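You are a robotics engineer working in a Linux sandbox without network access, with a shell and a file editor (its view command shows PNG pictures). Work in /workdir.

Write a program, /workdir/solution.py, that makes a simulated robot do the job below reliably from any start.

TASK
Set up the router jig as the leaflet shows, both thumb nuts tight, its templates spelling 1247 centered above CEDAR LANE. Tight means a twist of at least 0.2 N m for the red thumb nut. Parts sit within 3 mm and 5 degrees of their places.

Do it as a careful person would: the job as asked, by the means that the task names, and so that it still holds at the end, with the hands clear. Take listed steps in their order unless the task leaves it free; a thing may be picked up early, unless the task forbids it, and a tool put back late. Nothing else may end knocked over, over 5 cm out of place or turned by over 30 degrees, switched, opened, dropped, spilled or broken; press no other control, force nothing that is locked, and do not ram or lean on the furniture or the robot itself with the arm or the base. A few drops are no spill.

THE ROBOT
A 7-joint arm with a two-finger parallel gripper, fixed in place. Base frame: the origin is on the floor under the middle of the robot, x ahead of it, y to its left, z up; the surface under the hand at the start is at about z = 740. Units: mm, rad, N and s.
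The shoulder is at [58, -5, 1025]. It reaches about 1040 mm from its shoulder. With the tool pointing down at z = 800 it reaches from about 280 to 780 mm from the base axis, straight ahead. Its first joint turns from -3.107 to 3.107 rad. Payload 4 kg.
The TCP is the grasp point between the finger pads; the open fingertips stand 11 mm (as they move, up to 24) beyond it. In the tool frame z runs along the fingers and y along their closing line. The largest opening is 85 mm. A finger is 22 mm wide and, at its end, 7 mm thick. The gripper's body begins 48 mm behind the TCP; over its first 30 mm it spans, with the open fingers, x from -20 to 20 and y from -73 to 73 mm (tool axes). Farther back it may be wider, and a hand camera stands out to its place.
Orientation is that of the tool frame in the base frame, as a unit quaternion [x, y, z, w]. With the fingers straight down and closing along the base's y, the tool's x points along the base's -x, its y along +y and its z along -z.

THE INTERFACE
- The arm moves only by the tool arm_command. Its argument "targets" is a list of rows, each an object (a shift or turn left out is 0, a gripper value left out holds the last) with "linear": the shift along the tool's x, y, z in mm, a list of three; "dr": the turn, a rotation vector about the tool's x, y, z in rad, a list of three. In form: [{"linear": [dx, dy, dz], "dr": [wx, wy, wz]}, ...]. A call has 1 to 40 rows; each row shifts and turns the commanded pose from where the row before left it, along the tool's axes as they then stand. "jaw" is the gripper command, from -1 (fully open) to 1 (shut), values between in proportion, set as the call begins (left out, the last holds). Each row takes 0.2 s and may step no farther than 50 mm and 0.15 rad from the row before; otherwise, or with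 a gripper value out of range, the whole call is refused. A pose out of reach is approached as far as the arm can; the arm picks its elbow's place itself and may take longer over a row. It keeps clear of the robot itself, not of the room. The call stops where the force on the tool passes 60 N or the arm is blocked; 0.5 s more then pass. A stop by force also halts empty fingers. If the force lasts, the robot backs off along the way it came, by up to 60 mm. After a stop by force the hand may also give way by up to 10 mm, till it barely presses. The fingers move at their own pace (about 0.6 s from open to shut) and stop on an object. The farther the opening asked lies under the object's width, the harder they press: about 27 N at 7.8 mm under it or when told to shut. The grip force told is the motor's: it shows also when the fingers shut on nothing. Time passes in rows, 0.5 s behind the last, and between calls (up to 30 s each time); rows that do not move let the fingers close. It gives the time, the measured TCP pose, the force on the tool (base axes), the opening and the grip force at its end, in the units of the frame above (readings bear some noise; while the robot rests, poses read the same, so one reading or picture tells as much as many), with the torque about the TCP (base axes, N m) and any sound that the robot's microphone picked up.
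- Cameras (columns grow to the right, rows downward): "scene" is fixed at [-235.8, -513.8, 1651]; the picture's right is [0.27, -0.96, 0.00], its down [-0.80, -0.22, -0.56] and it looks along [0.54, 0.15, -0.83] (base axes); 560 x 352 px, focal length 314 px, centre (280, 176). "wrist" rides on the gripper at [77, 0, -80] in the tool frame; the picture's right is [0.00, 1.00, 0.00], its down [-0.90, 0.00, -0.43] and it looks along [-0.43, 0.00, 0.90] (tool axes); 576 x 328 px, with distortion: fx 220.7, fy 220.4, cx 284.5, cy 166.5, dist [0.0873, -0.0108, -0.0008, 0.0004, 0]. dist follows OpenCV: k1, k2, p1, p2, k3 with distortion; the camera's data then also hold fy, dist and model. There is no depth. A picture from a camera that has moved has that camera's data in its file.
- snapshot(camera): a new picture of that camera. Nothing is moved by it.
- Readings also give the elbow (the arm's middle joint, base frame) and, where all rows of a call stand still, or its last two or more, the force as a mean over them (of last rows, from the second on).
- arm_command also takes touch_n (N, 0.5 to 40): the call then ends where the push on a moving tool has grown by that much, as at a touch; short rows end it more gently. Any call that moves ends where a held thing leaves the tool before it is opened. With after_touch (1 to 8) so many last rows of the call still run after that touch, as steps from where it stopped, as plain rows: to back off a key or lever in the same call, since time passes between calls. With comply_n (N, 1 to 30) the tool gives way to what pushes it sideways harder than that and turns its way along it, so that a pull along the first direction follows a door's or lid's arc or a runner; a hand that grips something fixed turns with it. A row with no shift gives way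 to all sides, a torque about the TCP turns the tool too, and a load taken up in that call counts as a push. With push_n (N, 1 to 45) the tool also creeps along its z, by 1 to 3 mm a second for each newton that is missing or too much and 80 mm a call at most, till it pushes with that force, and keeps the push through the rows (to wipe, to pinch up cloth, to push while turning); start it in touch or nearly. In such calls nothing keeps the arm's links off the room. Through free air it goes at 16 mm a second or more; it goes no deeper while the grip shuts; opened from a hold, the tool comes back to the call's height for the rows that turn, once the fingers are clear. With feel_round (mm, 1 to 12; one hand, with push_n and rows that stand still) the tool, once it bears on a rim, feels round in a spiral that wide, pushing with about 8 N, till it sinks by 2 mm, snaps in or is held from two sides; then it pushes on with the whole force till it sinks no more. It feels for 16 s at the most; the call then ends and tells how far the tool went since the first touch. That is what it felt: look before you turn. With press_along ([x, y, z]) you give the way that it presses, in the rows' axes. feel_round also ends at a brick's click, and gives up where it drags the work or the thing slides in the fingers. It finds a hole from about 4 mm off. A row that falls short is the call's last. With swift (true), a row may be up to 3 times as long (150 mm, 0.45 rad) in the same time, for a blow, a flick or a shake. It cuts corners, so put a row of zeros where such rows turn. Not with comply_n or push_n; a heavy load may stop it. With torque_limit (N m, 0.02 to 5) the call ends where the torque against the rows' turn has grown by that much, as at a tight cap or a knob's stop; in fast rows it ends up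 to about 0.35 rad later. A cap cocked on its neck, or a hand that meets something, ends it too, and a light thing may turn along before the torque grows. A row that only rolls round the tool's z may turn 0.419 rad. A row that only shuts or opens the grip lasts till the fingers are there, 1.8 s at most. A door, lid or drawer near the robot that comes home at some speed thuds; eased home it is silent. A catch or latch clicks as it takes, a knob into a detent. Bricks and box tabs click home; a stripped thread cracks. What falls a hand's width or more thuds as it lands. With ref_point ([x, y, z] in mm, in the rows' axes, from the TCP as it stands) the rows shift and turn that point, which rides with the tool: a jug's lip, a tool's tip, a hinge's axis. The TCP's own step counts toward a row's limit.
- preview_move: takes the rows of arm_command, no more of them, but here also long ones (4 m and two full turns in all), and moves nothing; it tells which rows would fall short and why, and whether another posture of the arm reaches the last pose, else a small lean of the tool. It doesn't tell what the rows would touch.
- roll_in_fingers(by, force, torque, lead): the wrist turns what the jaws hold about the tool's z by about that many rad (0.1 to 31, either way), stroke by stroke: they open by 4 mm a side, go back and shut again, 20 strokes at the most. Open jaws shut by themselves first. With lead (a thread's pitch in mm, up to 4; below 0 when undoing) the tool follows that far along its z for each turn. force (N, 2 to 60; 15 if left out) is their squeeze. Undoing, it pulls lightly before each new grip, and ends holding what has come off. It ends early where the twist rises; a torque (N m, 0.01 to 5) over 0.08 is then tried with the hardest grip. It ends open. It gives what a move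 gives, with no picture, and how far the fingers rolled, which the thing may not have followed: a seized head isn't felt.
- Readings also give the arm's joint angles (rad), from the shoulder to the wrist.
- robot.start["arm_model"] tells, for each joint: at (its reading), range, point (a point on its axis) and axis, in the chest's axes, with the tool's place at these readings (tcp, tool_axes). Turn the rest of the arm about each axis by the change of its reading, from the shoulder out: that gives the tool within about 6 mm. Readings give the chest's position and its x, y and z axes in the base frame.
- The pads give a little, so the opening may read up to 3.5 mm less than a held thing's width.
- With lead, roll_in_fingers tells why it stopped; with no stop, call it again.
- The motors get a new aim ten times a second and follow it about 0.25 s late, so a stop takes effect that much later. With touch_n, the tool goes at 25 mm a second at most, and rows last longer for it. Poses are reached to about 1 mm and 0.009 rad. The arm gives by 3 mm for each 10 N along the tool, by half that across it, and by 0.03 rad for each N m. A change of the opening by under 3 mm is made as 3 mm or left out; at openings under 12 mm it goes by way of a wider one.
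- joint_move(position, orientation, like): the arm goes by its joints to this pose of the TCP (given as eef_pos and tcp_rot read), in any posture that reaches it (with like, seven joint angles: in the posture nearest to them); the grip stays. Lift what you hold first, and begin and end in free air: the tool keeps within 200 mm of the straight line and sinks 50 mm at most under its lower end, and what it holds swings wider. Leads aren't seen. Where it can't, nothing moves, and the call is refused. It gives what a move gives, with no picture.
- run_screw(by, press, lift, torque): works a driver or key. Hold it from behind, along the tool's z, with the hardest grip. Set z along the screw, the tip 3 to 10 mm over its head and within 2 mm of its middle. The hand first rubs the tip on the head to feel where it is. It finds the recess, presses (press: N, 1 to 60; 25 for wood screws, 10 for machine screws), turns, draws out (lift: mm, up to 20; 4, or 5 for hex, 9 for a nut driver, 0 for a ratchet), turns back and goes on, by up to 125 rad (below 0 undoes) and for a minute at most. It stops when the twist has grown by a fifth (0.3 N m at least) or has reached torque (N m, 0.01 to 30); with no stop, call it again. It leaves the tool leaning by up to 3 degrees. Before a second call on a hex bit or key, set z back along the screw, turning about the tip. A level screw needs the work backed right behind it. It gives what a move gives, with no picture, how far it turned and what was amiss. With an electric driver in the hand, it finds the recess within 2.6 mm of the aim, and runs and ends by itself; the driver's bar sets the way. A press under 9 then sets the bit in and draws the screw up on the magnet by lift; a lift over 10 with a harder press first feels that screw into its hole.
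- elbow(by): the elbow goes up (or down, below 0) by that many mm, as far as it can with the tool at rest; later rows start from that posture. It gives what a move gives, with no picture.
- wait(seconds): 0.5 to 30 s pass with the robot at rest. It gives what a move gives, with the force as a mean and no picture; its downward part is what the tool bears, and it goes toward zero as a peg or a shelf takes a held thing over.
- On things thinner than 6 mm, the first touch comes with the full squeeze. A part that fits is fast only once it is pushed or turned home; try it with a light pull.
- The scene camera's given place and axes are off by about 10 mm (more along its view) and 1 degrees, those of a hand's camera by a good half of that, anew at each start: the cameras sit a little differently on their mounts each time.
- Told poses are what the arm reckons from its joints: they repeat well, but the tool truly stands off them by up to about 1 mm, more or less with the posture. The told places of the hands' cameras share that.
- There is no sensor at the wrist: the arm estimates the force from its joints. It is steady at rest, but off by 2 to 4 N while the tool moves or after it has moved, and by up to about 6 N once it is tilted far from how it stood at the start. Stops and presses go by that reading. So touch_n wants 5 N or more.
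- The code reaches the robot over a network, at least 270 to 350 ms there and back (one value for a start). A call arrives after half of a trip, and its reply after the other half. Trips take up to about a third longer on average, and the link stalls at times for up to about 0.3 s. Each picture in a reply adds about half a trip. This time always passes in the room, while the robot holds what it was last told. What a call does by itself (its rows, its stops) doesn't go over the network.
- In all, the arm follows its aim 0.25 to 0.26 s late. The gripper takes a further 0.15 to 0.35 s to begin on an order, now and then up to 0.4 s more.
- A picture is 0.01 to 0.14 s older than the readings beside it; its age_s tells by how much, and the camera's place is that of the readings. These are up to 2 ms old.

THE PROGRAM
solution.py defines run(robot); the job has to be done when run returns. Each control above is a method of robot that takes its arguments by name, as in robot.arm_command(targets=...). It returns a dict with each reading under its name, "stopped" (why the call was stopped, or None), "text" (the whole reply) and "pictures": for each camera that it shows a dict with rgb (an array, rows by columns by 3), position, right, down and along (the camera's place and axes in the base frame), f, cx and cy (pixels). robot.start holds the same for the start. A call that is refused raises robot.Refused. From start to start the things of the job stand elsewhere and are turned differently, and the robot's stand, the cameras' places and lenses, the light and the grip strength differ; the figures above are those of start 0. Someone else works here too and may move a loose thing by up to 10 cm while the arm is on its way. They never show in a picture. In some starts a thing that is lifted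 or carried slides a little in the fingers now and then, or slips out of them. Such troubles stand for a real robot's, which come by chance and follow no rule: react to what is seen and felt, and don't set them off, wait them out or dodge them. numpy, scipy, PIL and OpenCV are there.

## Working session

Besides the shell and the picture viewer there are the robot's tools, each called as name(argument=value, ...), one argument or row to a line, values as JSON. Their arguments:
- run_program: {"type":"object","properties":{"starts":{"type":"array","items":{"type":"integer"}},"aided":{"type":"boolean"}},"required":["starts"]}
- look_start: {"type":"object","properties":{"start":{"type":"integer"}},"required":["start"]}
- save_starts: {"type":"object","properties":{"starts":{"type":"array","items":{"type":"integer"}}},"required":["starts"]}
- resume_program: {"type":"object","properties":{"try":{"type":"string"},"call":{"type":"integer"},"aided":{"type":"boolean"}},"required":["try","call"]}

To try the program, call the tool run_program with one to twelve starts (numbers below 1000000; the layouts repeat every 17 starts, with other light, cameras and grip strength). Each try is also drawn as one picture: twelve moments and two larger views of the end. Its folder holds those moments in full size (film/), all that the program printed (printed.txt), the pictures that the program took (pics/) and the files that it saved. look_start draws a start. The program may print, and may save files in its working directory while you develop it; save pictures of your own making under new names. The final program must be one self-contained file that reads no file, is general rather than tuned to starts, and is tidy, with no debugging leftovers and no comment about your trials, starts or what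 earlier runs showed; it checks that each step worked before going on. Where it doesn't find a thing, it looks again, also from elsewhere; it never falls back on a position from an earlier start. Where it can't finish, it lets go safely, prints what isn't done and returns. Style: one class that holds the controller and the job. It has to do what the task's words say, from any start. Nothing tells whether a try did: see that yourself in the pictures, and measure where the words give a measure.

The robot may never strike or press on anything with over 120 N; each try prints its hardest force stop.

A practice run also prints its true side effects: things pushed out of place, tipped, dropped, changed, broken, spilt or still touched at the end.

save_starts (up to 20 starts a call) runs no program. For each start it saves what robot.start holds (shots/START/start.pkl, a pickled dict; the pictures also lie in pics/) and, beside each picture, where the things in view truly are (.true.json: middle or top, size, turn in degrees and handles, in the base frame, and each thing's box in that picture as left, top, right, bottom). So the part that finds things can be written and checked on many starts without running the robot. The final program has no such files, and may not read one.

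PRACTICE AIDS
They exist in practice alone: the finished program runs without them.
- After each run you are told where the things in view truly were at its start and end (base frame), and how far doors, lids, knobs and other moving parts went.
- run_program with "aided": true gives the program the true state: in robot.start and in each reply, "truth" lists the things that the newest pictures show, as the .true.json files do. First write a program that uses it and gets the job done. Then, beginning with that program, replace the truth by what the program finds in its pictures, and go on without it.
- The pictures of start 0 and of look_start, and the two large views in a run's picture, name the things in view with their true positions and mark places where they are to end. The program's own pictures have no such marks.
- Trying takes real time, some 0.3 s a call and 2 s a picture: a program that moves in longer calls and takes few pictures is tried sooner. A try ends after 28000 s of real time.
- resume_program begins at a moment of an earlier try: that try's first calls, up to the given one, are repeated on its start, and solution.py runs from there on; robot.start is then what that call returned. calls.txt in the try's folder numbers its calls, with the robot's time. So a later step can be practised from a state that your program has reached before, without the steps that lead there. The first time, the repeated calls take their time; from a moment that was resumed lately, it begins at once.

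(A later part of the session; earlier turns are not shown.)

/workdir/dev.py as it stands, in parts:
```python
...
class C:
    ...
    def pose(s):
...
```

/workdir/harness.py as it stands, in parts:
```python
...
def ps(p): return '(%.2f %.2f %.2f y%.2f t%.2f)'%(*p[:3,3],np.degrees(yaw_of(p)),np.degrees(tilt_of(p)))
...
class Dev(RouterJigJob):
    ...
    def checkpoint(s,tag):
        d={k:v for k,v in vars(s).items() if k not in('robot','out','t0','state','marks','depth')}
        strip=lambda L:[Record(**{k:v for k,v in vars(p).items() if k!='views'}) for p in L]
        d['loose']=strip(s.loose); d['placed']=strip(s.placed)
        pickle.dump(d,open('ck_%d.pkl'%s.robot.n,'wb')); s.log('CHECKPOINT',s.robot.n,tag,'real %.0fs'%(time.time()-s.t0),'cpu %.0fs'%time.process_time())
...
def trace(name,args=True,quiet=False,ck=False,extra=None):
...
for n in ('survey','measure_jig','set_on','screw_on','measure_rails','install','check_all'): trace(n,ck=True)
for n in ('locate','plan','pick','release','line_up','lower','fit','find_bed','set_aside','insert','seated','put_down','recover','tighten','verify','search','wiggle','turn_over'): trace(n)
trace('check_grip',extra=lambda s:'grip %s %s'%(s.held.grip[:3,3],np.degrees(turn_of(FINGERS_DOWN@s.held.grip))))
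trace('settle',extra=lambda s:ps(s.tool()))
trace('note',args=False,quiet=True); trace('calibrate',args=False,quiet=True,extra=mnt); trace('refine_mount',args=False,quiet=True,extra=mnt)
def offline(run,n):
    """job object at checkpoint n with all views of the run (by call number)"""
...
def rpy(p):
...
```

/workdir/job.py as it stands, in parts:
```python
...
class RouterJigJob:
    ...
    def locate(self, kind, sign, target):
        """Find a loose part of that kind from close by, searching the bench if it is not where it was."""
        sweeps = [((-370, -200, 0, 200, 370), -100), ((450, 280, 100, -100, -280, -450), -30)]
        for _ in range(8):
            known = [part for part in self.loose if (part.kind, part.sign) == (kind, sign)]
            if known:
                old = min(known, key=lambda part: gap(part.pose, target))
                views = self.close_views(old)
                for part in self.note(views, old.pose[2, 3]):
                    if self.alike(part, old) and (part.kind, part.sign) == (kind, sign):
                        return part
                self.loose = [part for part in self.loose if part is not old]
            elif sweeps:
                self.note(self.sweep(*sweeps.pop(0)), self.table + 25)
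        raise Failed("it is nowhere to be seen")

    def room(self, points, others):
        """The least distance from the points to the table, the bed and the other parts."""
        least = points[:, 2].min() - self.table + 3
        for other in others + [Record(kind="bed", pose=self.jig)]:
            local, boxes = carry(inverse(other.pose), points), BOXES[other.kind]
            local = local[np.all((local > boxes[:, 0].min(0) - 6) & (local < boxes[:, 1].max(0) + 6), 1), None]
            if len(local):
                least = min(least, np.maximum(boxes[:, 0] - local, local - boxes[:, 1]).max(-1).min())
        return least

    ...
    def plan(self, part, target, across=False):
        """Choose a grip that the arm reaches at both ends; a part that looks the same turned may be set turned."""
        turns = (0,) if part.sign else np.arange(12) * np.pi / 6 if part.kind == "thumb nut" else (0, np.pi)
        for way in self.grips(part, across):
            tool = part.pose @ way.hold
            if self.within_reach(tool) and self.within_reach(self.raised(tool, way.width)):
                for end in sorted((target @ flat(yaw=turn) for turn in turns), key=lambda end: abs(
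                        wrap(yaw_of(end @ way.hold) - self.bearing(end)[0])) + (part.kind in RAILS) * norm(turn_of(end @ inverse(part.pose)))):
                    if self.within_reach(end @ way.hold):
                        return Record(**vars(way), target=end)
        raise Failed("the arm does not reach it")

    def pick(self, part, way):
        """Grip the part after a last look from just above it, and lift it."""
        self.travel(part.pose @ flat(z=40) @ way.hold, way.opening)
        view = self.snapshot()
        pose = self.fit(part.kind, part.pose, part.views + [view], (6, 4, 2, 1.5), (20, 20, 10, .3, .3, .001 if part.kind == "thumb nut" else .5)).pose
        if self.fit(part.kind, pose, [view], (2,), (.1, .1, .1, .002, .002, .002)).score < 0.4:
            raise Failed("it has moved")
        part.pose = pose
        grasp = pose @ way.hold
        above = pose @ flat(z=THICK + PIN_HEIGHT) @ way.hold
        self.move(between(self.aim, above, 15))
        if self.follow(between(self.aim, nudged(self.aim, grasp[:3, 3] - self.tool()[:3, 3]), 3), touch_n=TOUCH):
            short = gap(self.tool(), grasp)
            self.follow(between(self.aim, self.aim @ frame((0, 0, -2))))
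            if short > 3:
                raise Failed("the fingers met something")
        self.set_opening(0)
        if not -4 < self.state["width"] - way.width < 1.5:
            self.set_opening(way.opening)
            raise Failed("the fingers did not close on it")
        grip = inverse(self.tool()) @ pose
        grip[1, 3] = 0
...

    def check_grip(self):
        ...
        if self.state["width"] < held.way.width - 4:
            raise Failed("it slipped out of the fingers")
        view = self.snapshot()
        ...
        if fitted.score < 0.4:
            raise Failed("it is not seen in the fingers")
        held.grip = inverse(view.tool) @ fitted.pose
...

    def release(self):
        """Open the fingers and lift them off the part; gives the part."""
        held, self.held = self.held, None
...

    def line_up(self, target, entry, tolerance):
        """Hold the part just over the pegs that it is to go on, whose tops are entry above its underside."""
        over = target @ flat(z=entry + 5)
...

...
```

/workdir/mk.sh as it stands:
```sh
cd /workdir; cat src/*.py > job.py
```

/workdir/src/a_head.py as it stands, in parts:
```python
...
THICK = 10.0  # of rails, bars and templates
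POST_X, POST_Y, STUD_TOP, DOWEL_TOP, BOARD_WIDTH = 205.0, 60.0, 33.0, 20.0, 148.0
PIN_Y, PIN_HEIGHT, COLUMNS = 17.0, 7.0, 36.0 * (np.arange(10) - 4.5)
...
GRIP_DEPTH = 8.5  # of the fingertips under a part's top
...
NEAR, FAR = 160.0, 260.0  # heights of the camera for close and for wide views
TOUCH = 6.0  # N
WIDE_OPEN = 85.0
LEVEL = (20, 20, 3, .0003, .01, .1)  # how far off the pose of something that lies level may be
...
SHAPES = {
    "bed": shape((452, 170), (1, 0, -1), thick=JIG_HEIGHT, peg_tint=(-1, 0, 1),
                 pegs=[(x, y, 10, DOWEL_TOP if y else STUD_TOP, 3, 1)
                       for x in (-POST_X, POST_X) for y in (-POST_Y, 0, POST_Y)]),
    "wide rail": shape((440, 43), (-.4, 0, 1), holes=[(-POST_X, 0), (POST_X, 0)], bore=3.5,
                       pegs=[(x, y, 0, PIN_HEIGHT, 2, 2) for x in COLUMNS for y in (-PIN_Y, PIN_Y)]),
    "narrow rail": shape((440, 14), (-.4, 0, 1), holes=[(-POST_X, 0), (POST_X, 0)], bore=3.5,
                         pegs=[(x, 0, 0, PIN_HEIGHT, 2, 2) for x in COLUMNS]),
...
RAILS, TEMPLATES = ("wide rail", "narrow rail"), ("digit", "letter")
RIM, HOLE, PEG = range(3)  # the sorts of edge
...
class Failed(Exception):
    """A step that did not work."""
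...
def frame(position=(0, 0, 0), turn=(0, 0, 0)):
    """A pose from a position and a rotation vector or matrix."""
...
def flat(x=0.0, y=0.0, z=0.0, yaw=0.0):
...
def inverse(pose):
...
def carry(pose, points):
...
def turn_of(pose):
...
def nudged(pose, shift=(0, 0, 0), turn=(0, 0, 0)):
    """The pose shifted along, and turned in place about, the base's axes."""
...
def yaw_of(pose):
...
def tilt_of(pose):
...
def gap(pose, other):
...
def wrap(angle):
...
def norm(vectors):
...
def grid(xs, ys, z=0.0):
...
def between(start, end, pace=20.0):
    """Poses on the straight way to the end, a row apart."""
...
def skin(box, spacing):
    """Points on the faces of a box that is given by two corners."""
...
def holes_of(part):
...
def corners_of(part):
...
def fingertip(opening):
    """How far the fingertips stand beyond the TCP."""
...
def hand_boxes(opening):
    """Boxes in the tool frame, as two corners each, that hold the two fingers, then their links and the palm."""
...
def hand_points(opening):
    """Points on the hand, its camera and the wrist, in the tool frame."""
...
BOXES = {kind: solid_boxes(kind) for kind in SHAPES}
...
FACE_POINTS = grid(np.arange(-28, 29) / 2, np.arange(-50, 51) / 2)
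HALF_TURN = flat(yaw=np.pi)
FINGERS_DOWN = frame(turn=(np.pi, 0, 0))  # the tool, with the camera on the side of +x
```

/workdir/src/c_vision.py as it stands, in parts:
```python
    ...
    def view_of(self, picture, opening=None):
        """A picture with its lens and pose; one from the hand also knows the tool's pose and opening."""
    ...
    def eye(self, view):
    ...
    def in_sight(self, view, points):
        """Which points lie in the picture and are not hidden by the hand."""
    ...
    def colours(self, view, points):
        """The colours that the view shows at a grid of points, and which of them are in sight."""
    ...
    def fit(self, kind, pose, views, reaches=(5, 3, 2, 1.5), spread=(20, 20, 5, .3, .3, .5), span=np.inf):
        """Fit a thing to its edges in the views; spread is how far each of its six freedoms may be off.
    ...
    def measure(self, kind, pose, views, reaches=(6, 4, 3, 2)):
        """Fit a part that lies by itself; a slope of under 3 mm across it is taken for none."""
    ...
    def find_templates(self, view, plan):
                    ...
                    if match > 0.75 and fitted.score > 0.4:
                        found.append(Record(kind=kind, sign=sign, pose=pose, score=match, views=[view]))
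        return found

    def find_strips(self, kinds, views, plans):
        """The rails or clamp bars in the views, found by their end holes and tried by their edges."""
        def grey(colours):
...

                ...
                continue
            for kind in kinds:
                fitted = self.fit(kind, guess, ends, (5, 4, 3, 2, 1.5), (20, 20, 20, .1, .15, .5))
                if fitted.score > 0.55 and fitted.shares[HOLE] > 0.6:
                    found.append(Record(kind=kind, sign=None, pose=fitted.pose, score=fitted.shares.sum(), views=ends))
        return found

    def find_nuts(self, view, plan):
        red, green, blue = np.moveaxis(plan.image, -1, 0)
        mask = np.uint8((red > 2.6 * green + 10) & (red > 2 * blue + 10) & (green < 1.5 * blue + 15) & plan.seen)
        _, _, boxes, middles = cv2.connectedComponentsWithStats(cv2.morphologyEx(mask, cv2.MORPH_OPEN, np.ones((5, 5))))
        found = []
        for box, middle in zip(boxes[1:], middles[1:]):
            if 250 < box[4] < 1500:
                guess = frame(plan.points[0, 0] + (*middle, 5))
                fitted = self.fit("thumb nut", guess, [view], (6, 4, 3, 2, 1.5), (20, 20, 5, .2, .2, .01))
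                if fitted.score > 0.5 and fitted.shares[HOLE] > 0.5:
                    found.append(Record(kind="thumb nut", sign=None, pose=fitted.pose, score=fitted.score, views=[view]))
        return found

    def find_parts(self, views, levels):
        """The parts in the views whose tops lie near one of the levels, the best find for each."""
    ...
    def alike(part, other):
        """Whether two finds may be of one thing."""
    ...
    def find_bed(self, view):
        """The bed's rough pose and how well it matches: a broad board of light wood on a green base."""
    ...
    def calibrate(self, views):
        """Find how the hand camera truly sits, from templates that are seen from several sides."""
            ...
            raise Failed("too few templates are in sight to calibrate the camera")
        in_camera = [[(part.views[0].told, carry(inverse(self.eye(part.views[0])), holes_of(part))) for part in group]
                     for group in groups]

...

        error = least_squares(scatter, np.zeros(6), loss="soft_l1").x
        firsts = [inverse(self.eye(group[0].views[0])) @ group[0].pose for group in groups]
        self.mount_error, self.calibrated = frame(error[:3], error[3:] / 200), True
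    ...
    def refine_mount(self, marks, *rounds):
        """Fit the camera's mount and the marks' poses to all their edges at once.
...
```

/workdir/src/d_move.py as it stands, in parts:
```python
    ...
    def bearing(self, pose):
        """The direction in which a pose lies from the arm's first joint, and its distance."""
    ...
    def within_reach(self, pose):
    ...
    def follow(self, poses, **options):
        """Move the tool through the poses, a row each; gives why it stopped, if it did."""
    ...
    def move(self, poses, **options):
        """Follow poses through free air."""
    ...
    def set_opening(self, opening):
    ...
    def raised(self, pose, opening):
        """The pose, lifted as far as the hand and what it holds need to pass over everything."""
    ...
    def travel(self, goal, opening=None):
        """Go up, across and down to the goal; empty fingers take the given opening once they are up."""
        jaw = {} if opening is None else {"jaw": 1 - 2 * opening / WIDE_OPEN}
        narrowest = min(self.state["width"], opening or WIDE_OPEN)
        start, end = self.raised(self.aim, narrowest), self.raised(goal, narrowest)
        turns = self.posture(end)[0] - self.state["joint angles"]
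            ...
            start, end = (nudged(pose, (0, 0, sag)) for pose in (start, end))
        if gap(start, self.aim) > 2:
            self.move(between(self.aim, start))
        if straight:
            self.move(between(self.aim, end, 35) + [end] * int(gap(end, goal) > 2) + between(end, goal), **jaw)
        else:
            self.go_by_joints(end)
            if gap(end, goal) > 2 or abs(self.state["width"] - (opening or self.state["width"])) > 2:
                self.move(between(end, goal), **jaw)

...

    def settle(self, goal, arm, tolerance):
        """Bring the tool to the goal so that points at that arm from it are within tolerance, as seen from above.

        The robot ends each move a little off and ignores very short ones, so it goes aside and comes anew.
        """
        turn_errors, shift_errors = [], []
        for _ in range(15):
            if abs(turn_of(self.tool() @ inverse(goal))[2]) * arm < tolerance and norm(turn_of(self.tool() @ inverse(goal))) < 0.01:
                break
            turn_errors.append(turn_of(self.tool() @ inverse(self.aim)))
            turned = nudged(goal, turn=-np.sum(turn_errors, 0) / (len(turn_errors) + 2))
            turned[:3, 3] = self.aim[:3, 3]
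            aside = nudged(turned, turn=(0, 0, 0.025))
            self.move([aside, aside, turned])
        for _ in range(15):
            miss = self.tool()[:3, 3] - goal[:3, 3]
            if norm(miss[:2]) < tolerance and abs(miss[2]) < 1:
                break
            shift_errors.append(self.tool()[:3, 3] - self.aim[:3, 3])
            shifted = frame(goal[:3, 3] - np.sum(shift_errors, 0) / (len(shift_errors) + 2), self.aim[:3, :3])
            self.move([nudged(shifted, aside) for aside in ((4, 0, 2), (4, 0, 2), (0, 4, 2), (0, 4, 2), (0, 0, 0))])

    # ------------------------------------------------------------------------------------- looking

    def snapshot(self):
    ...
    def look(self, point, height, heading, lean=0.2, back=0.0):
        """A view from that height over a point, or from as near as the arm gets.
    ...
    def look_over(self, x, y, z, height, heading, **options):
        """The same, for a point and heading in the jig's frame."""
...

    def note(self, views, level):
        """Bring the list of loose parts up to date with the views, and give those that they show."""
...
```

```bash
cd /workdir && python3 - <<'E'
s=open('src/c_vision.py').read()
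old=s[s.index("            for kind in kinds:\n                fitted = self.fit(kind, guess, ends"):s.index("    def find_nuts(")]
new='''            for kind in kinds:
                fitted = self.fit(kind, guess, ends, (5, 4, 3, 2, 1.5), (20, 20, 20, .1, .15, .5))
                if fitted.score > 0.5 and fitted.shares[HOLE] > 0.65 and (kind in RAILS or self.dark(fitted.pose, *ends)):
                    found.append(Record(kind=kind, sign=None, pose=fitted.pose, score=fitted.shares.sum()))
        return found

    def dark(self, pose, view):
        """Whether what seems a clamp bar is darker than what lies beside it."""
        on, beside = (self.colours(view, carry(pose, grid(np.linspace(-70, 70, 30), (-y, y))))[0] for y in (7, 20))
        return np.median(on.max(-1)) < 0.85 * np.median(beside.max(-1))

'''
s=s.replace(old,new)
s=s.replace('score=match, views=[view]))','score=match, view=view))').replace('score=fitted.score, views=[view]))','score=fitted.score))')
s=s.replace("part.views[0]","part.view").replace("group[0].views[0]","group[0].view")
open('src/c_vision.py','w').write(s)

s=open('src/d_move.py').read()
old=s[s.index("    def note(self"):]
new='''    def note(self, views, *levels):
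        """Bring the list of loose parts up to date with the views."""
        def plain(point):
            return any(self.in_sight(view, point + [(8, 8, 0), (8, -8, 0), (-8, 8, 0), (-8, -8, 0)]).all()
                       and norm((point - self.eye(view)[:3, 3])[:2]) < 0.8 * (self.eye(view)[2, 3] - point[2])
                       for view in views)

        found = [part for part in self.find_parts(views, levels or (self.table + 20, self.table + 55))
                 if not any(self.alike(part, other) and part.sign == other.sign for other in self.placed)]
        self.loose = found + [old for old in self.loose if not any(self.alike(old, part) for part in found)
                              and not all(plain(hole) for hole in holes_of(old))]

    def look_along(self, part, reach, height):
        """A view from over each end of a part, with the hand turned no more than it must be."""
        heading = yaw_of(self.aim) + wrap(2 * (yaw_of(part.pose) - yaw_of(self.aim))) / 2
        ends = sorted(carry(part.pose, [(-reach, 0, 0), (reach, 0, 0)]), key=lambda end: norm(end - self.aim[:3, 3]))
        return [self.look(end, height, heading) for end in ends]

    def look_around(self, part):
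        """See where a part has got to."""
        self.note(self.look_along(part, POST_X if part.kind in RAILS else 55, FAR))

    def survey(self):
        """Find the jig, calibrate the hand camera over the templates, and list the loose parts."""
        match, self.jig = self.find_bed(self.view_of(self.robot.start["pictures"]["scene"]))
        overview = self.look_over(0, 0, 0, FAR + 40, np.pi / 2)
        match, self.jig = self.find_bed(overview)
        views, wide, ends = [], [], []
        for side in (-1, 1):
            out, x = np.pi * (side < 0), side * 365
            wide += [self.look_over(side * far, y, -20, FAR, out) for far, y in ((190, -150), (340, -80), (470, -20))]
            views += [wide[-2], self.look_over(x, -65, -20, 230, np.pi / 2 - side * 0.6, lean=0.6, back=-40),
                      self.look_over(x, -65, -20, NEAR, np.pi / 2, lean=-0.1, back=50),
                      self.look_over(x, -65, -20, 190, out + np.pi, lean=0.4)]
            ends += [self.look_over(x, 0, 0, NEAR, out + np.pi) for x in (side * POST_X, -side * POST_X)]
        marks = self.calibrate(views)
        self.jig = self.fit("bed", self.find_bed(overview)[1], [overview], (12, 8, 5, 3, 2), LEVEL).pose
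        self.refine_mount(marks + [Record(kind="bed", pose=self.jig, views=ends)], (5, 3, 2), (2, 1.5), (1.5,))
        fitted = self.fit("bed", self.jig, ends, spread=LEVEL)
        if fitted.score < 0.6:
            raise Failed("the bed is not where it seemed to be")
        self.jig = fitted.pose
        self.note(wide, self.table + 21)

'''
s=s.replace(old,new)
s=s.replace('''        if gap(start, self.aim) > 2:
            self.move(between(self.aim, start))
        if straight:
            self.move(between(self.aim, end, 35) + [end] * int(gap(end, goal) > 2) + between(end, goal), **jaw)
        else:
''','''        up = between(self.aim, start) + [start] if gap(start, self.aim) > 2 else []
        if up and (jaw or not straight):
            self.move(up[:-1])
            up = []
        if straight:
            self.move(up + between(start, end, 35) + [end] * int(gap(end, goal) > 2) + between(end, goal), **jaw)
        else:
''')
s=s.replace('''        jaw = {} if opening is None else {"jaw": 1 - 2 * opening / WIDE_OPEN}
        narrowest = min(self.state["width"], opening or WIDE_OPEN)
''','''        jaw = {"jaw": 1 - 2 * opening / WIDE_OPEN} if opening and abs(opening - self.state["width"]) > 2 else {}
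        narrowest = min(self.state["width"], opening or WIDE_OPEN)
''').replace('''            if gap(end, goal) > 2 or abs(self.state["width"] - (opening or self.state["width"])) > 2:
''','''            if gap(end, goal) > 2 or jaw:
''')
open('src/d_move.py','w').write(s)
E
cat > src/e_job.py <<'E'
    # --------------------------------------------------------------------------- choosing a grip

    def room(self, points, others):
        """The least distance from the points to the table, the bed and the other parts."""
        least = points[:, 2].min() - self.table + 3
        for other in others + [Record(kind="bed", pose=self.jig)]:
            local, boxes = carry(inverse(other.pose), points), BOXES[other.kind]
            local = local[np.all((local > boxes[:, 0].min(0) - 6) & (local < boxes[:, 1].max(0) + 6), 1), None]
            if len(local):
                least = min(least, np.maximum(boxes[:, 0] - local, local - boxes[:, 1]).max(-1).min())
        return least

    def grips(self, part, across):
        """The ways to grip a part, or to grip it across, each with its cost."""
        width = SHAPES[part.kind].size[not across]
        turns = ANY_TURN if part.kind == "thumb nut" else np.array([0, np.pi]) + across * np.pi / 2
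        shifts = (0, 3, -3, 6, -6, 9, -9) if part.kind in TEMPLATES else (0, 20, -20) if part.kind == "clamp bar" else (0,)
        others = [other for other in self.loose + self.placed if other is not part and gap(other.pose, part.pose) < 350]
        floor = corners_of(part)[:, 2].min() + 1.2
        for turn, lean, shift, play in product(turns, (0, .2, -.2, .35, .5, .65), shifts, (4, 2)):
            opening = width + 2 * play
            hold = (flat(shift, 0, 11 * np.sin(abs(lean)) - GRIP_DEPTH, turn) @ FINGERS_DOWN
                    @ frame(turn=(0, lean, 0)) @ frame((0, 0, -fingertip(width))))
            fingers = np.vstack([skin(box, 99) for box in hand_boxes(opening)[:2]])
            sunk = floor - carry(part.pose @ hold, fingers + (0, 0, fingertip(width) - fingertip(opening)))[:, 2].min()
            hold = flat(z=max(0.0, sunk)) @ hold
            tool = part.pose @ hold
            room = self.room(carry(tool, hand_points(opening)), others)
            outward = abs(carry(inverse(self.jig) @ tool, (100, 0, -90))[0])
            cost = (8 * abs(lean) + 0.2 * min(abs(shift), 10) + 0.7 * (4 - play) + max(0.0, sunk)
                    + 3 * max(0.0, 2 - room) + 0.1 * max(0.0, outward - 520))
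            yield Record(hold=hold, width=width, opening=opening, room=room, cost=cost)

    def plan(self, part, target, across=False):
        """Choose a grip that the arm reaches at both ends; a part that looks the same turned may be set turned."""
        def wrist(tool):
            return wrap(yaw_of(tool) - self.bearing(tool)[0])

        turns = (0,) if part.sign else ANY_TURN if part.kind == "thumb nut" else (0, np.pi)
        ways = []
        for way, turn in product(self.grips(part, across), turns):
            end = target @ flat(yaw=turn)
            angles = [wrist(self.aim), wrist(part.pose @ way.hold), wrist(end @ way.hold)]
            swing = norm(turn_of(end @ inverse(part.pose))) if part.kind in RAILS else 0.0
            ways.append((way.cost + 0.25 * np.abs(np.diff(angles)).sum() + 0.2 * abs(angles[2]) + 3 * swing, way, end))
        for _, way, end in sorted(ways, key=lambda entry: entry[0]):
            start, finish = part.pose @ way.hold, end @ way.hold
            if all(self.within_reach(tool) for tool in (
                    start, self.raised(start, way.width), finish, nudged(finish, (0, 0, 40)))):
                if self.room(carry(finish, hand_points(way.width + 7)), self.placed) > 0.5:
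                    return Record(**vars(way), target=end)
        raise Failed("the arm does not reach it")

    # ---------------------------------------------------------------------------- handling a part

    def find(self, kind, sign, near):
        """The nearest loose part of that kind; the bench is searched if none is known."""
        views, places = [], [(x, y) for y, way in ((-150, 1), (30, -1), (-280, 1)) for x in way * np.linspace(-520, 520, 9)]
        while True:
            known = [part for part in self.loose if (part.kind, part.sign) == (kind, sign)]
            if known:
                return min(known, key=lambda part: gap(part.pose, near))
            if not places:
                raise Failed("it is nowhere to be seen")
            views = views[-4 * (kind in RAILS) or len(views):] + [self.look_over(*places.pop(0), -20, FAR, np.pi / 2)]
            self.note(views)

    def inspect(self, part, way):
        """Go to just over a part, and measure it and its neighbours from there; gives the part as it is now."""
        above, views = part.pose @ flat(z=40) @ way.hold, []
        if part.kind in RAILS:
            views = [self.look(end, NEAR, yaw_of(above)) for end in holes_of(part)]
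        elif part.kind == "thumb nut":
            views = [self.look(part.pose[:3, 3], NEAR, yaw_of(above), back=-30)]
        self.travel(above, way.opening)
        views.append(self.snapshot())
        self.note(views[-1:], part.pose[2, 3])
        seen = [other for other in self.loose if self.alike(part, other)]
        part = seen[0] if seen else part
        self.loose = [other for other in self.loose if other is not part]
        fitted = self.measure(part.kind, part.pose, views)
        if fitted.score < 0.45 or fitted.shares[HOLE] < 0.5:
            self.look_around(part)
            raise Failed("it is no longer where it was")
        self.loose.append(Record(kind=part.kind, sign=part.sign, pose=fitted.pose))
        return self.loose[-1]

    def fetch(self, kind, sign, target):
        """Find a part, grip it and lift it."""
        part = self.find(kind, sign, target)
        way = self.plan(part, target)
        for _ in range(3):
            part = self.inspect(part, way)
            if (part.kind, part.sign) != (kind, sign):
                raise Failed("another part lies in its place")
            way = self.plan(part, target)
            off = inverse(self.aim) @ part.pose @ flat(z=40) @ way.hold
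            if norm(off[:3, 3]) < 25 and norm(turn_of(off)) < 0.4:
                return self.pick(part, way)
        raise Failed("its measures do not agree")

    def pick(self, part, way):
        grasp, above = part.pose @ way.hold, part.pose @ flat(z=THICK + PIN_HEIGHT) @ way.hold
        self.move(between(self.aim, above, 15), jaw=1 - 2 * way.opening / WIDE_OPEN)
        if self.follow(between(self.aim, nudged(self.aim, grasp[:3, 3] - self.tool()[:3, 3]), 3), touch_n=TOUCH):
            short = gap(self.tool(), grasp)
            self.follow(between(self.aim, self.aim @ frame((0, 0, -2))))
            if short > 3:
                raise Failed("the fingers met something")
        self.set_opening(0)
        if not -4 < self.state["width"] - way.width < 1.5:
            self.set_opening(way.opening)
            raise Failed("the fingers did not close on it")
        grip = inverse(self.tool()) @ part.pose
        side = np.abs(grip[1, :2]).argmax()
        grip = nudged(grip, (0, -grip[1, 3], 0), np.cross(grip[:3, side], (0, np.sign(grip[1, side]), 0)))
        self.held = Record(kind=part.kind, sign=part.sign, grip=grip, way=way, origin=part.pose)
        self.loose = [other for other in self.loose if other is not part]
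        clear = nudged(self.aim, (0, 0, 15))
        self.move(between(self.aim, clear, 5) + between(clear, self.raised(clear, way.width)))

    def in_hand(self):
        """The held part, where it is now."""
        return Record(kind=self.held.kind, sign=self.held.sign, pose=self.tool() @ self.held.grip)

    def check_grip(self):
        """See how the held part lies in the fingers."""
        held = self.held
        if self.state["width"] < held.way.width - 4:
            raise Failed("it slipped out of the fingers")
        view = self.snapshot()
        spread = (3, .5, 2, .0003, .05, .0003 if held.kind == "thumb nut" else .005)
        fitted = self.fit(held.kind, view.tool @ held.grip, [view], (8, 5, 3, 2, 1.5), spread)
        if fitted.score < 0.4:
            raise Failed("it is not seen in the fingers")
        held.grip = inverse(view.tool) @ fitted.pose

    def release(self):
        """Open the fingers and lift them off the part; gives the part."""
        part, width, self.held = self.in_hand(), self.held.way.width, None
        self.set_opening(width + 7)
        self.move(between(self.aim, nudged(self.aim, (0, 0, 40)), 10))
        return part

    def line_up(self, target, entry, tolerance):
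        """Hold the part just over the pegs that it is to go on, whose tops are entry above its underside."""
        over = target @ flat(z=entry + 5)
        self.travel(over @ inverse(self.held.grip))
        self.check_grip()
        self.settle(over @ inverse(self.held.grip), np.abs(SHAPES[self.held.kind].holes).max(), tolerance)

    def lower(self, depth, pace=2.5):
        return self.follow(between(self.aim, nudged(self.aim, (0, 0, -depth)), pace), touch_n=TOUCH)

    def set_on(self, kind, sign, target, entry):
        for _ in range(4):
            try:
                self.fetch(kind, sign, target)
                break
            except Failed:
                pass
        self.line_up(self.held.way.target, entry, 0.3)
        self.lower(entry + 5.5)
        self.check_grip()
        part = self.release()
        self.measure(kind, part.pose, [self.snapshot()])
        self.placed.append(part)

    def work(self):
        self.survey()
        self.set_on("wide rail", None, self.jig @ flat(0, 0, THICK + 1), STUD_TOP)
        for y in (POST_Y, -POST_Y):
            self.set_on("narrow rail", None, self.jig @ flat(0, y, THICK + 1), DOWEL_TOP)
        for x in (-POST_X, POST_X):
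            self.set_on("clamp bar", None, self.jig @ flat(x, 0, 2 * THICK + 1, np.pi / 2), STUD_TOP - THICK)
E
python3 - <<'E'
s=open('/workdir/src/a_head.py').read()
s=s.replace("HALF_TURN = flat(yaw=np.pi)\n","HALF_TURN, ANY_TURN = flat(yaw=np.pi), np.arange(12) * np.pi / 6\n")
open('/workdir/src/a_head.py','w').write(s)
s=open('/workdir/src/d_move.py').read()
old=s[s.index("    def settle("):s.index("    # ------------------------------------------------------------------------------------- looking")]
new='''    def settle(self, goal, arm, tolerance):
        """Bring the tool to the goal so that points at that arm from it are within tolerance, as seen from above.

        The robot ends each move a little off and ignores very short ones, so it goes aside and comes anew.
        """
        turn_errors, shift_errors = [], []
        for _ in range(20):
            turn, shift = turn_of(self.tool() @ inverse(goal)), self.tool()[:3, 3] - goal[:3, 3]
            if abs(turn[2]) * arm > tolerance or norm(turn) > 0.012:
                turn_errors.append(turn_of(self.tool() @ inverse(self.aim)))
                turned = nudged(goal, turn=-np.sum(turn_errors, 0) / (len(turn_errors) + 2))
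                aside = nudged(turned, turn=(0, 0, 0.025))
                self.move(between(self.aim, aside, 10) + [aside, turned])
            elif norm(shift[:2]) > tolerance or abs(shift[2]) > 1.5:
                shift_errors.append(self.tool()[:3, 3] - self.aim[:3, 3])
                shifted = frame(goal[:3, 3] - np.sum(shift_errors, 0) / (len(shift_errors) + 2), self.aim[:3, :3])
                self.move([nudged(shifted, aside) for aside in ((4, 0, 2), (4, 0, 2), (0, 4, 2), (0, 4, 2), (0, 0, 0))])
            else:
                return

'''
s=s.replace(old,new)
open('/workdir/src/d_move.py','w').write(s)
s=open('/workdir/harness.py').read()
s=s.replace("('locate','plan',","('fetch','find','inspect','look_around','plan',").replace("trace('settle'","trace('measure',args=False,quiet=True)\ntrace('settle'")
s=s.replace("lambda s:'grip %s %s'%(s.held.grip[:3,3],np.degrees(turn_of(FINGERS_DOWN@s.held.grip)))","lambda s:'grip '+rpy(FINGERS_DOWN@s.held.grip)+' in jig '+rpy(inverse(s.jig)@s.tool()@s.held.grip)")
s=s.replace("trace('note',args=False,quiet=True);","trace('note',args=False,quiet=True,extra=lambda s:' '.join('%s(%.0f,%.0f,%.0f,t%.0f)'%(p.sign or p.kind[:2],*(inverse(s.jig)@p.pose)[:3,3],np.degrees(tilt_of(p.pose))) for p in s.loose));")
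s=s.replace("if k!='views'","if k not in('views','view')")
open('/workdir/harness.py','w').write(s)
E
sh mk.sh
cat > solution.py <<'E'
import sys; sys.path.insert(0,'/workdir')
from harness import *
def run(robot):
    j=Dev(robot)
    try:
        j.work()
        j.checkpoint('bars')
        j.fetch('thumb nut',None,j.jig@flat(-POST_X,0,36))
        j.line_up(j.held.way.target,STUD_TOP-21,0.3)
    except Exception: traceback.print_exc(file=j.out); traceback.print_exc()
    j.checkpoint('end')
E
python3 - <<'E'
from harness import *
j,V=offline('012_start1',190)
import time
for p in j.loose:
    t=time.time()
    tg={'clamp bar':flat(205,0,21,np.pi/2),'thumb nut':flat(-205,0,36)}.get(p.kind,flat(-162,-38.5,21))
    try: w=j.plan(p,j.jig@tg); print(p.kind,p.sign,ps(inverse(j.jig)@p.pose),short(w),'%.1f'%(time.time()-t))
    except Failed as e: print(p.kind,p.sign,e)
E
```

```text
thumb nut None (-447.15 15.63 -18.74 y89.93 t3.70) <hold=(-0.00 0.00 15.25 y30.00 t0.00) opening=33.00 room=12.77 cost=0.00 target=(482.74 283.25 814.62 y0.03 t0.01)> 0.2
thumb nut None (428.87 -31.83 -10.09 y89.91 t7.50) <hold=(0.00 0.00 15.25 y0.00 t0.00) opening=33.00 room=19.25 cost=0.00 target=(482.74 283.25 814.62 y60.03 t0.01)> 0.2
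letter L (-355.28 -174.93 -20.28 y0.18 t0.13) <hold=(-0.00 -0.00 11.70 y180.00 t0.00) opening=62 room=13.24 cost=0.02 target=(444.26 240.22 799.62 y-89.97 t0.01)> 0.2
letter A (359.62 -92.77 -19.44 y-2.09 t0.65) <hold=(-0.00 -0.00 11.75 y180.00 t0.00) opening=62 room=13.86 cost=0.07 target=(444.26 240.22 799.62 y-89.97 t0.01)> 0.1
letter A (-295.24 -9.64 -19.11 y0.22 t2.33) <hold=(-0.00 -0.00 11.84 y180.00 t0.00) opening=62 room=13.22 cost=0.16 target=(444.26 240.22 799.62 y-89.97 t0.01)> 0.2
letter D (302.91 -7.60 -18.95 y-2.22 t4.39) <hold=(-0.00 -0.00 11.68 y180.00 t0.00) opening=58 room=3.12 cost=1.40 target=(444.26 240.22 799.62 y-89.97 t0.01)> 0.2
digit 5 (-355.19 -9.77 -19.81 y0.20 t0.75) <hold=(-0.00 -0.00 11.68 y180.00 t0.00) opening=62 room=13.44 cost=0.00 target=(444.26 240.22 799.62 y-89.97 t0.01)> 0.2
letter C (321.31 -183.17 -19.27 y-67.67 t0.22) <hold=(-0.00 -0.00 11.72 y180.00 t0.00) opening=62 room=14.29 cost=0.04 target=(444.26 240.22 799.62 y-89.97 t0.01)> 0.2
digit 1 (-354.81 -92.47 -18.67 y-0.20 t0.75) <hold=(-0.00 -0.00 11.81 y180.00 t0.00) opening=62 room=14.54 cost=0.14 target=(444.26 240.22 799.62 y-89.97 t0.01)> 0.2
digit 2 (300.35 -76.54 -19.54 y-172.98 t2.52) <hold=(-0.00 -0.00 11.68 y180.00 t0.00) opening=62 room=2.06 cost=0.00 target=(444.26 240.22 799.62 y-89.97 t0.01)> 0.2
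digit 7 (370.22 21.19 -23.84 y86.80 t2.21) <hold=(0.00 0.00 11.94 y0.00 t0.00) opening=62 room=8.60 cost=0.26 target=(444.26 240.22 799.62 y-89.97 t0.01)> 0.1
letter R (425.57 -101.77 -20.14 y33.04 t0.77) <hold=(-0.00 -0.00 11.75 y180.00 t0.00) opening=62 room=13.10 cost=0.08 target=(444.26 240.22 799.62 y-89.97 t0.01)> 0.2
letter E (-460.34 -193.62 -21.75 y23.97 t13.09) <hold=(0.00 0.00 11.68 y0.00 t0.00) opening=62 room=6.07 cost=0.00 target=(444.26 240.22 799.62 y-89.97 t0.01)> 0.2
letter N (-415.77 -92.05 -15.99 y0.32 t3.22) <hold=(-0.00 -0.00 12.08 y180.00 t0.00) opening=62 room=15.81 cost=0.41 target=(444.26 240.22 799.62 y-89.97 t0.01)> 0.2
digit 4 (-295.12 -174.37 -19.34 y0.08 t0.28) <hold=(-0.00 -0.00 11.70 y180.00 t0.00) opening=62 room=14.10 cost=0.03 target=(444.26 240.22 799.62 y-89.97 t0.01)> 0.2
letter E (429.12 -218.32 -18.94 y-106.61 t0.45) <hold=(-0.00 -0.00 11.68 y180.00 t0.00) opening=62 room=14.62 cost=0.00 target=(444.26 240.22 799.62 y-89.97 t0.01)> 0.2
letter M (-295.19 -92.53 -19.04 y0.06 t0.60) <hold=(-0.00 -0.00 11.69 y180.00 t0.00) opening=62 room=14.25 cost=0.02 target=(444.26 240.22 799.62 y-89.97 t0.01)> 0.2
```

run_program(
  starts=[6,1],
)

```text
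start 6: the program ran to its end; ended at 198 s after 105 calls; force stops 0; side effects: none; picture: runs/014_start6/film.png
truly, at the start (base frame, mm): router jig bed middle [413.0, -365.0, 775.0], turned -135.0 degrees; narrow pin rail middle [213.0, -198.0, 764.0], turned -136.0 degrees; wide pin rail middle [248.0, -234.0, 764.0], turned -136.0 degrees; narrow pin rail middle [284.0, -271.0, 764.0], turned -136.0 degrees; clamp bar middle [755.0, -112.0, 753.0], turned -74.0 degrees; clamp bar middle [190.0, -653.0, 753.0], turned 135.0 degrees; number one template middle [582.0, -40.0, 753.0], turned -135.0 degrees; number two template middle [122.0, -500.0, 753.0], turned -135.0 degrees; number four template middle [432.0, -32.0, 751.0], turned 40.0 degrees; number seven template middle [0.0, -561.0, 753.0], turned -126.0 degrees; letter c template middle [22.0, -484.0, 753.0], turned -135.0 degrees; letter e template middle [561.0, 107.0, 753.0], turned 131.0 degrees; letter d template middle [50.0, -620.0, 753.0], turned 148.0 degrees; letter a template middle [598.0, -141.0, 753.0], turned -135.0 degrees; letter r template middle [64.0, -442.0, 753.0], turned -135.0 degrees; letter l template middle [482.0, 18.0, 753.0], turned 175.0 degrees
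truly, at the end (base frame, mm): router jig bed middle [413.0, -365.0, 775.0], turned -135.0 degrees; narrow pin rail middle [370.0, -322.0, 787.0], turned -135.0 degrees; wide pin rail middle [412.0, -365.0, 787.0], turned -135.0 degrees; narrow pin rail middle [456.0, -407.0, 787.0], turned -135.0 degrees; clamp bar middle [755.0, -112.0, 753.0], turned -74.0 degrees; clamp bar middle [190.0, -653.0, 753.0], turned 135.0 degrees; number one template middle [582.0, -40.0, 753.0], turned -135.0 degrees; number two template middle [122.0, -500.0, 753.0], turned -135.0 degrees; number four template middle [432.0, -32.0, 751.0], turned 40.0 degrees; number seven template middle [0.0, -561.0, 753.0], turned -126.0 degrees; letter c template middle [22.0, -484.0, 753.0], turned -135.0 degrees; letter e template middle [561.0, 107.0, 753.0], turned 131.0 degrees; letter d template middle [50.0, -620.0, 753.0], turned 148.0 degrees; letter a template middle [598.0, -141.0, 753.0], turned -135.0 degrees; letter r template middle [64.0, -442.0, 753.0], turned -135.0 degrees; letter l template middle [482.0, 18.0, 753.0], turned 175.0 degrees
Traceback (most recent call last):
  File "solution.py", line 6, in run
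    j.work()
    ~~~~~~^^
  File "/workdir/job.py", line 1000, in work
    self.set_on("clamp bar", None, self.jig @ flat(x, 0, 2 * THICK + 1, np.pi / 2), STUD_TOP - THICK)
    ~~~~~~~~~~~^^^^^^^^^^^^^^^^^^^^^^^^^^^^^^^^^^^^^^^^^^^^^^^^^^^^^^^^^^^^^^^^^^^^^^^^^^^^^^^^^^^^^^
  File "/workdir/harness.py", line 72, in f
    try: r=getattr(RouterJigJob,name)(s,*a,**k)
           ~~~~~~~~~~~~~~~~~~~~~~~~~~^^^^^^^^^^
  File "/workdir/job.py", line 987, in set_on
    self.line_up(self.held.way.target, entry, 0.3)
                 ^^^^^^^^^^^^^
AttributeError: 'NoneType' object has no attribute 'way'

start 1: the program ran to its end; ended at 181 s after 88 calls; force stops 0; side effects: none; picture: runs/014_start1/film.png
truly, at the start (base frame, mm): router jig bed middle [483.0, 78.0, 775.0], turned -90.0 degrees; narrow pin rail middle [258.0, 82.0, 764.0], turned -90.0 degrees; wide pin rail middle [309.0, 83.0, 764.0], turned -90.0 degrees; narrow pin rail middle [360.0, 83.0, 764.0], turned -90.0 degrees; clamp bar middle [554.0, 541.0, 752.0], turned -177.0 degrees; clamp bar middle [546.0, -288.0, 753.0], turned 178.0 degrees; number one template middle [390.0, 433.0, 753.0], turned -90.0 degrees; number two template middle [406.0, -222.0, 753.0], turned 97.0 degrees; number four template middle [308.0, 373.0, 753.0], turned -90.0 degrees; number seven template middle [504.0, -293.0, 753.0], turned -4.0 degrees; letter c template middle [299.0, -243.0, 753.0], turned -158.0 degrees; letter e template middle [289.0, 537.0, 751.0], turned -66.0 degrees; letter d template middle [475.0, -225.0, 753.0], turned -92.0 degrees; letter a template middle [473.0, 373.0, 753.0], turned -90.0 degrees; letter r template middle [381.0, -347.0, 753.0], turned -57.0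 degrees; letter l template middle [308.0, 433.0, 753.0], turned -90.0 degrees
truly, at the end (base frame, mm): router jig bed middle [483.0, 78.0, 775.0], turned -90.0 degrees; narrow pin rail middle [258.0, 82.0, 764.0], turned -90.0 degrees; wide pin rail middle [482.0, 79.0, 803.0], turned -90.0 degrees; narrow pin rail middle [543.0, 79.0, 787.0], turned -90.0 degrees; clamp bar middle [554.0, 541.0, 752.0], turned -177.0 degrees; clamp bar middle [546.0, -288.0, 753.0], turned 178.0 degrees; number one template middle [390.0, 433.0, 753.0], turned -90.0 degrees; number two template middle [406.0, -222.0, 753.0], turned 97.0 degrees; number four template middle [308.0, 373.0, 753.0], turned -90.0 degrees; number seven template middle [504.0, -293.0, 753.0], turned -4.0 degrees; letter c template middle [299.0, -243.0, 753.0], turned -158.0 degrees; letter e template middle [289.0, 537.0, 751.0], turned -66.0 degrees; letter d template middle [475.0, -225.0, 753.0], turned -92.0 degrees; letter a template middle [473.0, 373.0, 753.0], turned -90.0 degrees; letter r template middle [381.0, -347.0, 753.0], turned -57.0 degrees; letter l template middle [308.0, 433.0, 753.0], turned -90.0 degrees
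Traceback (most recent call last):
  File "solution.py", line 6, in run
    j.work()
    ~~~~~~^^
  File "/workdir/job.py", line 998, in work
    self.set_on("narrow rail", None, self.jig @ flat(0, y, THICK + 1), DOWEL_TOP)
    ~~~~~~~~~~~^^^^^^^^^^^^^^^^^^^^^^^^^^^^^^^^^^^^^^^^^^^^^^^^^^^^^^^^^^^^^^^^^^
  File "/workdir/harness.py", line 72, in f
    try: r=getattr(RouterJigJob,name)(s,*a,**k)
           ~~~~~~~~~~~~~~~~~~~~~~~~~~^^^^^^^^^^
  File "/workdir/job.py", line 987, in set_on
    self.line_up(self.held.way.target, entry, 0.3)
                 ^^^^^^^^^^^^^
AttributeError: 'NoneType' object has no attribute 'way'
```

```bash
cd /workdir; ls -t runs | head -3
```

```text
014_start6
014_start1
013_start6
```

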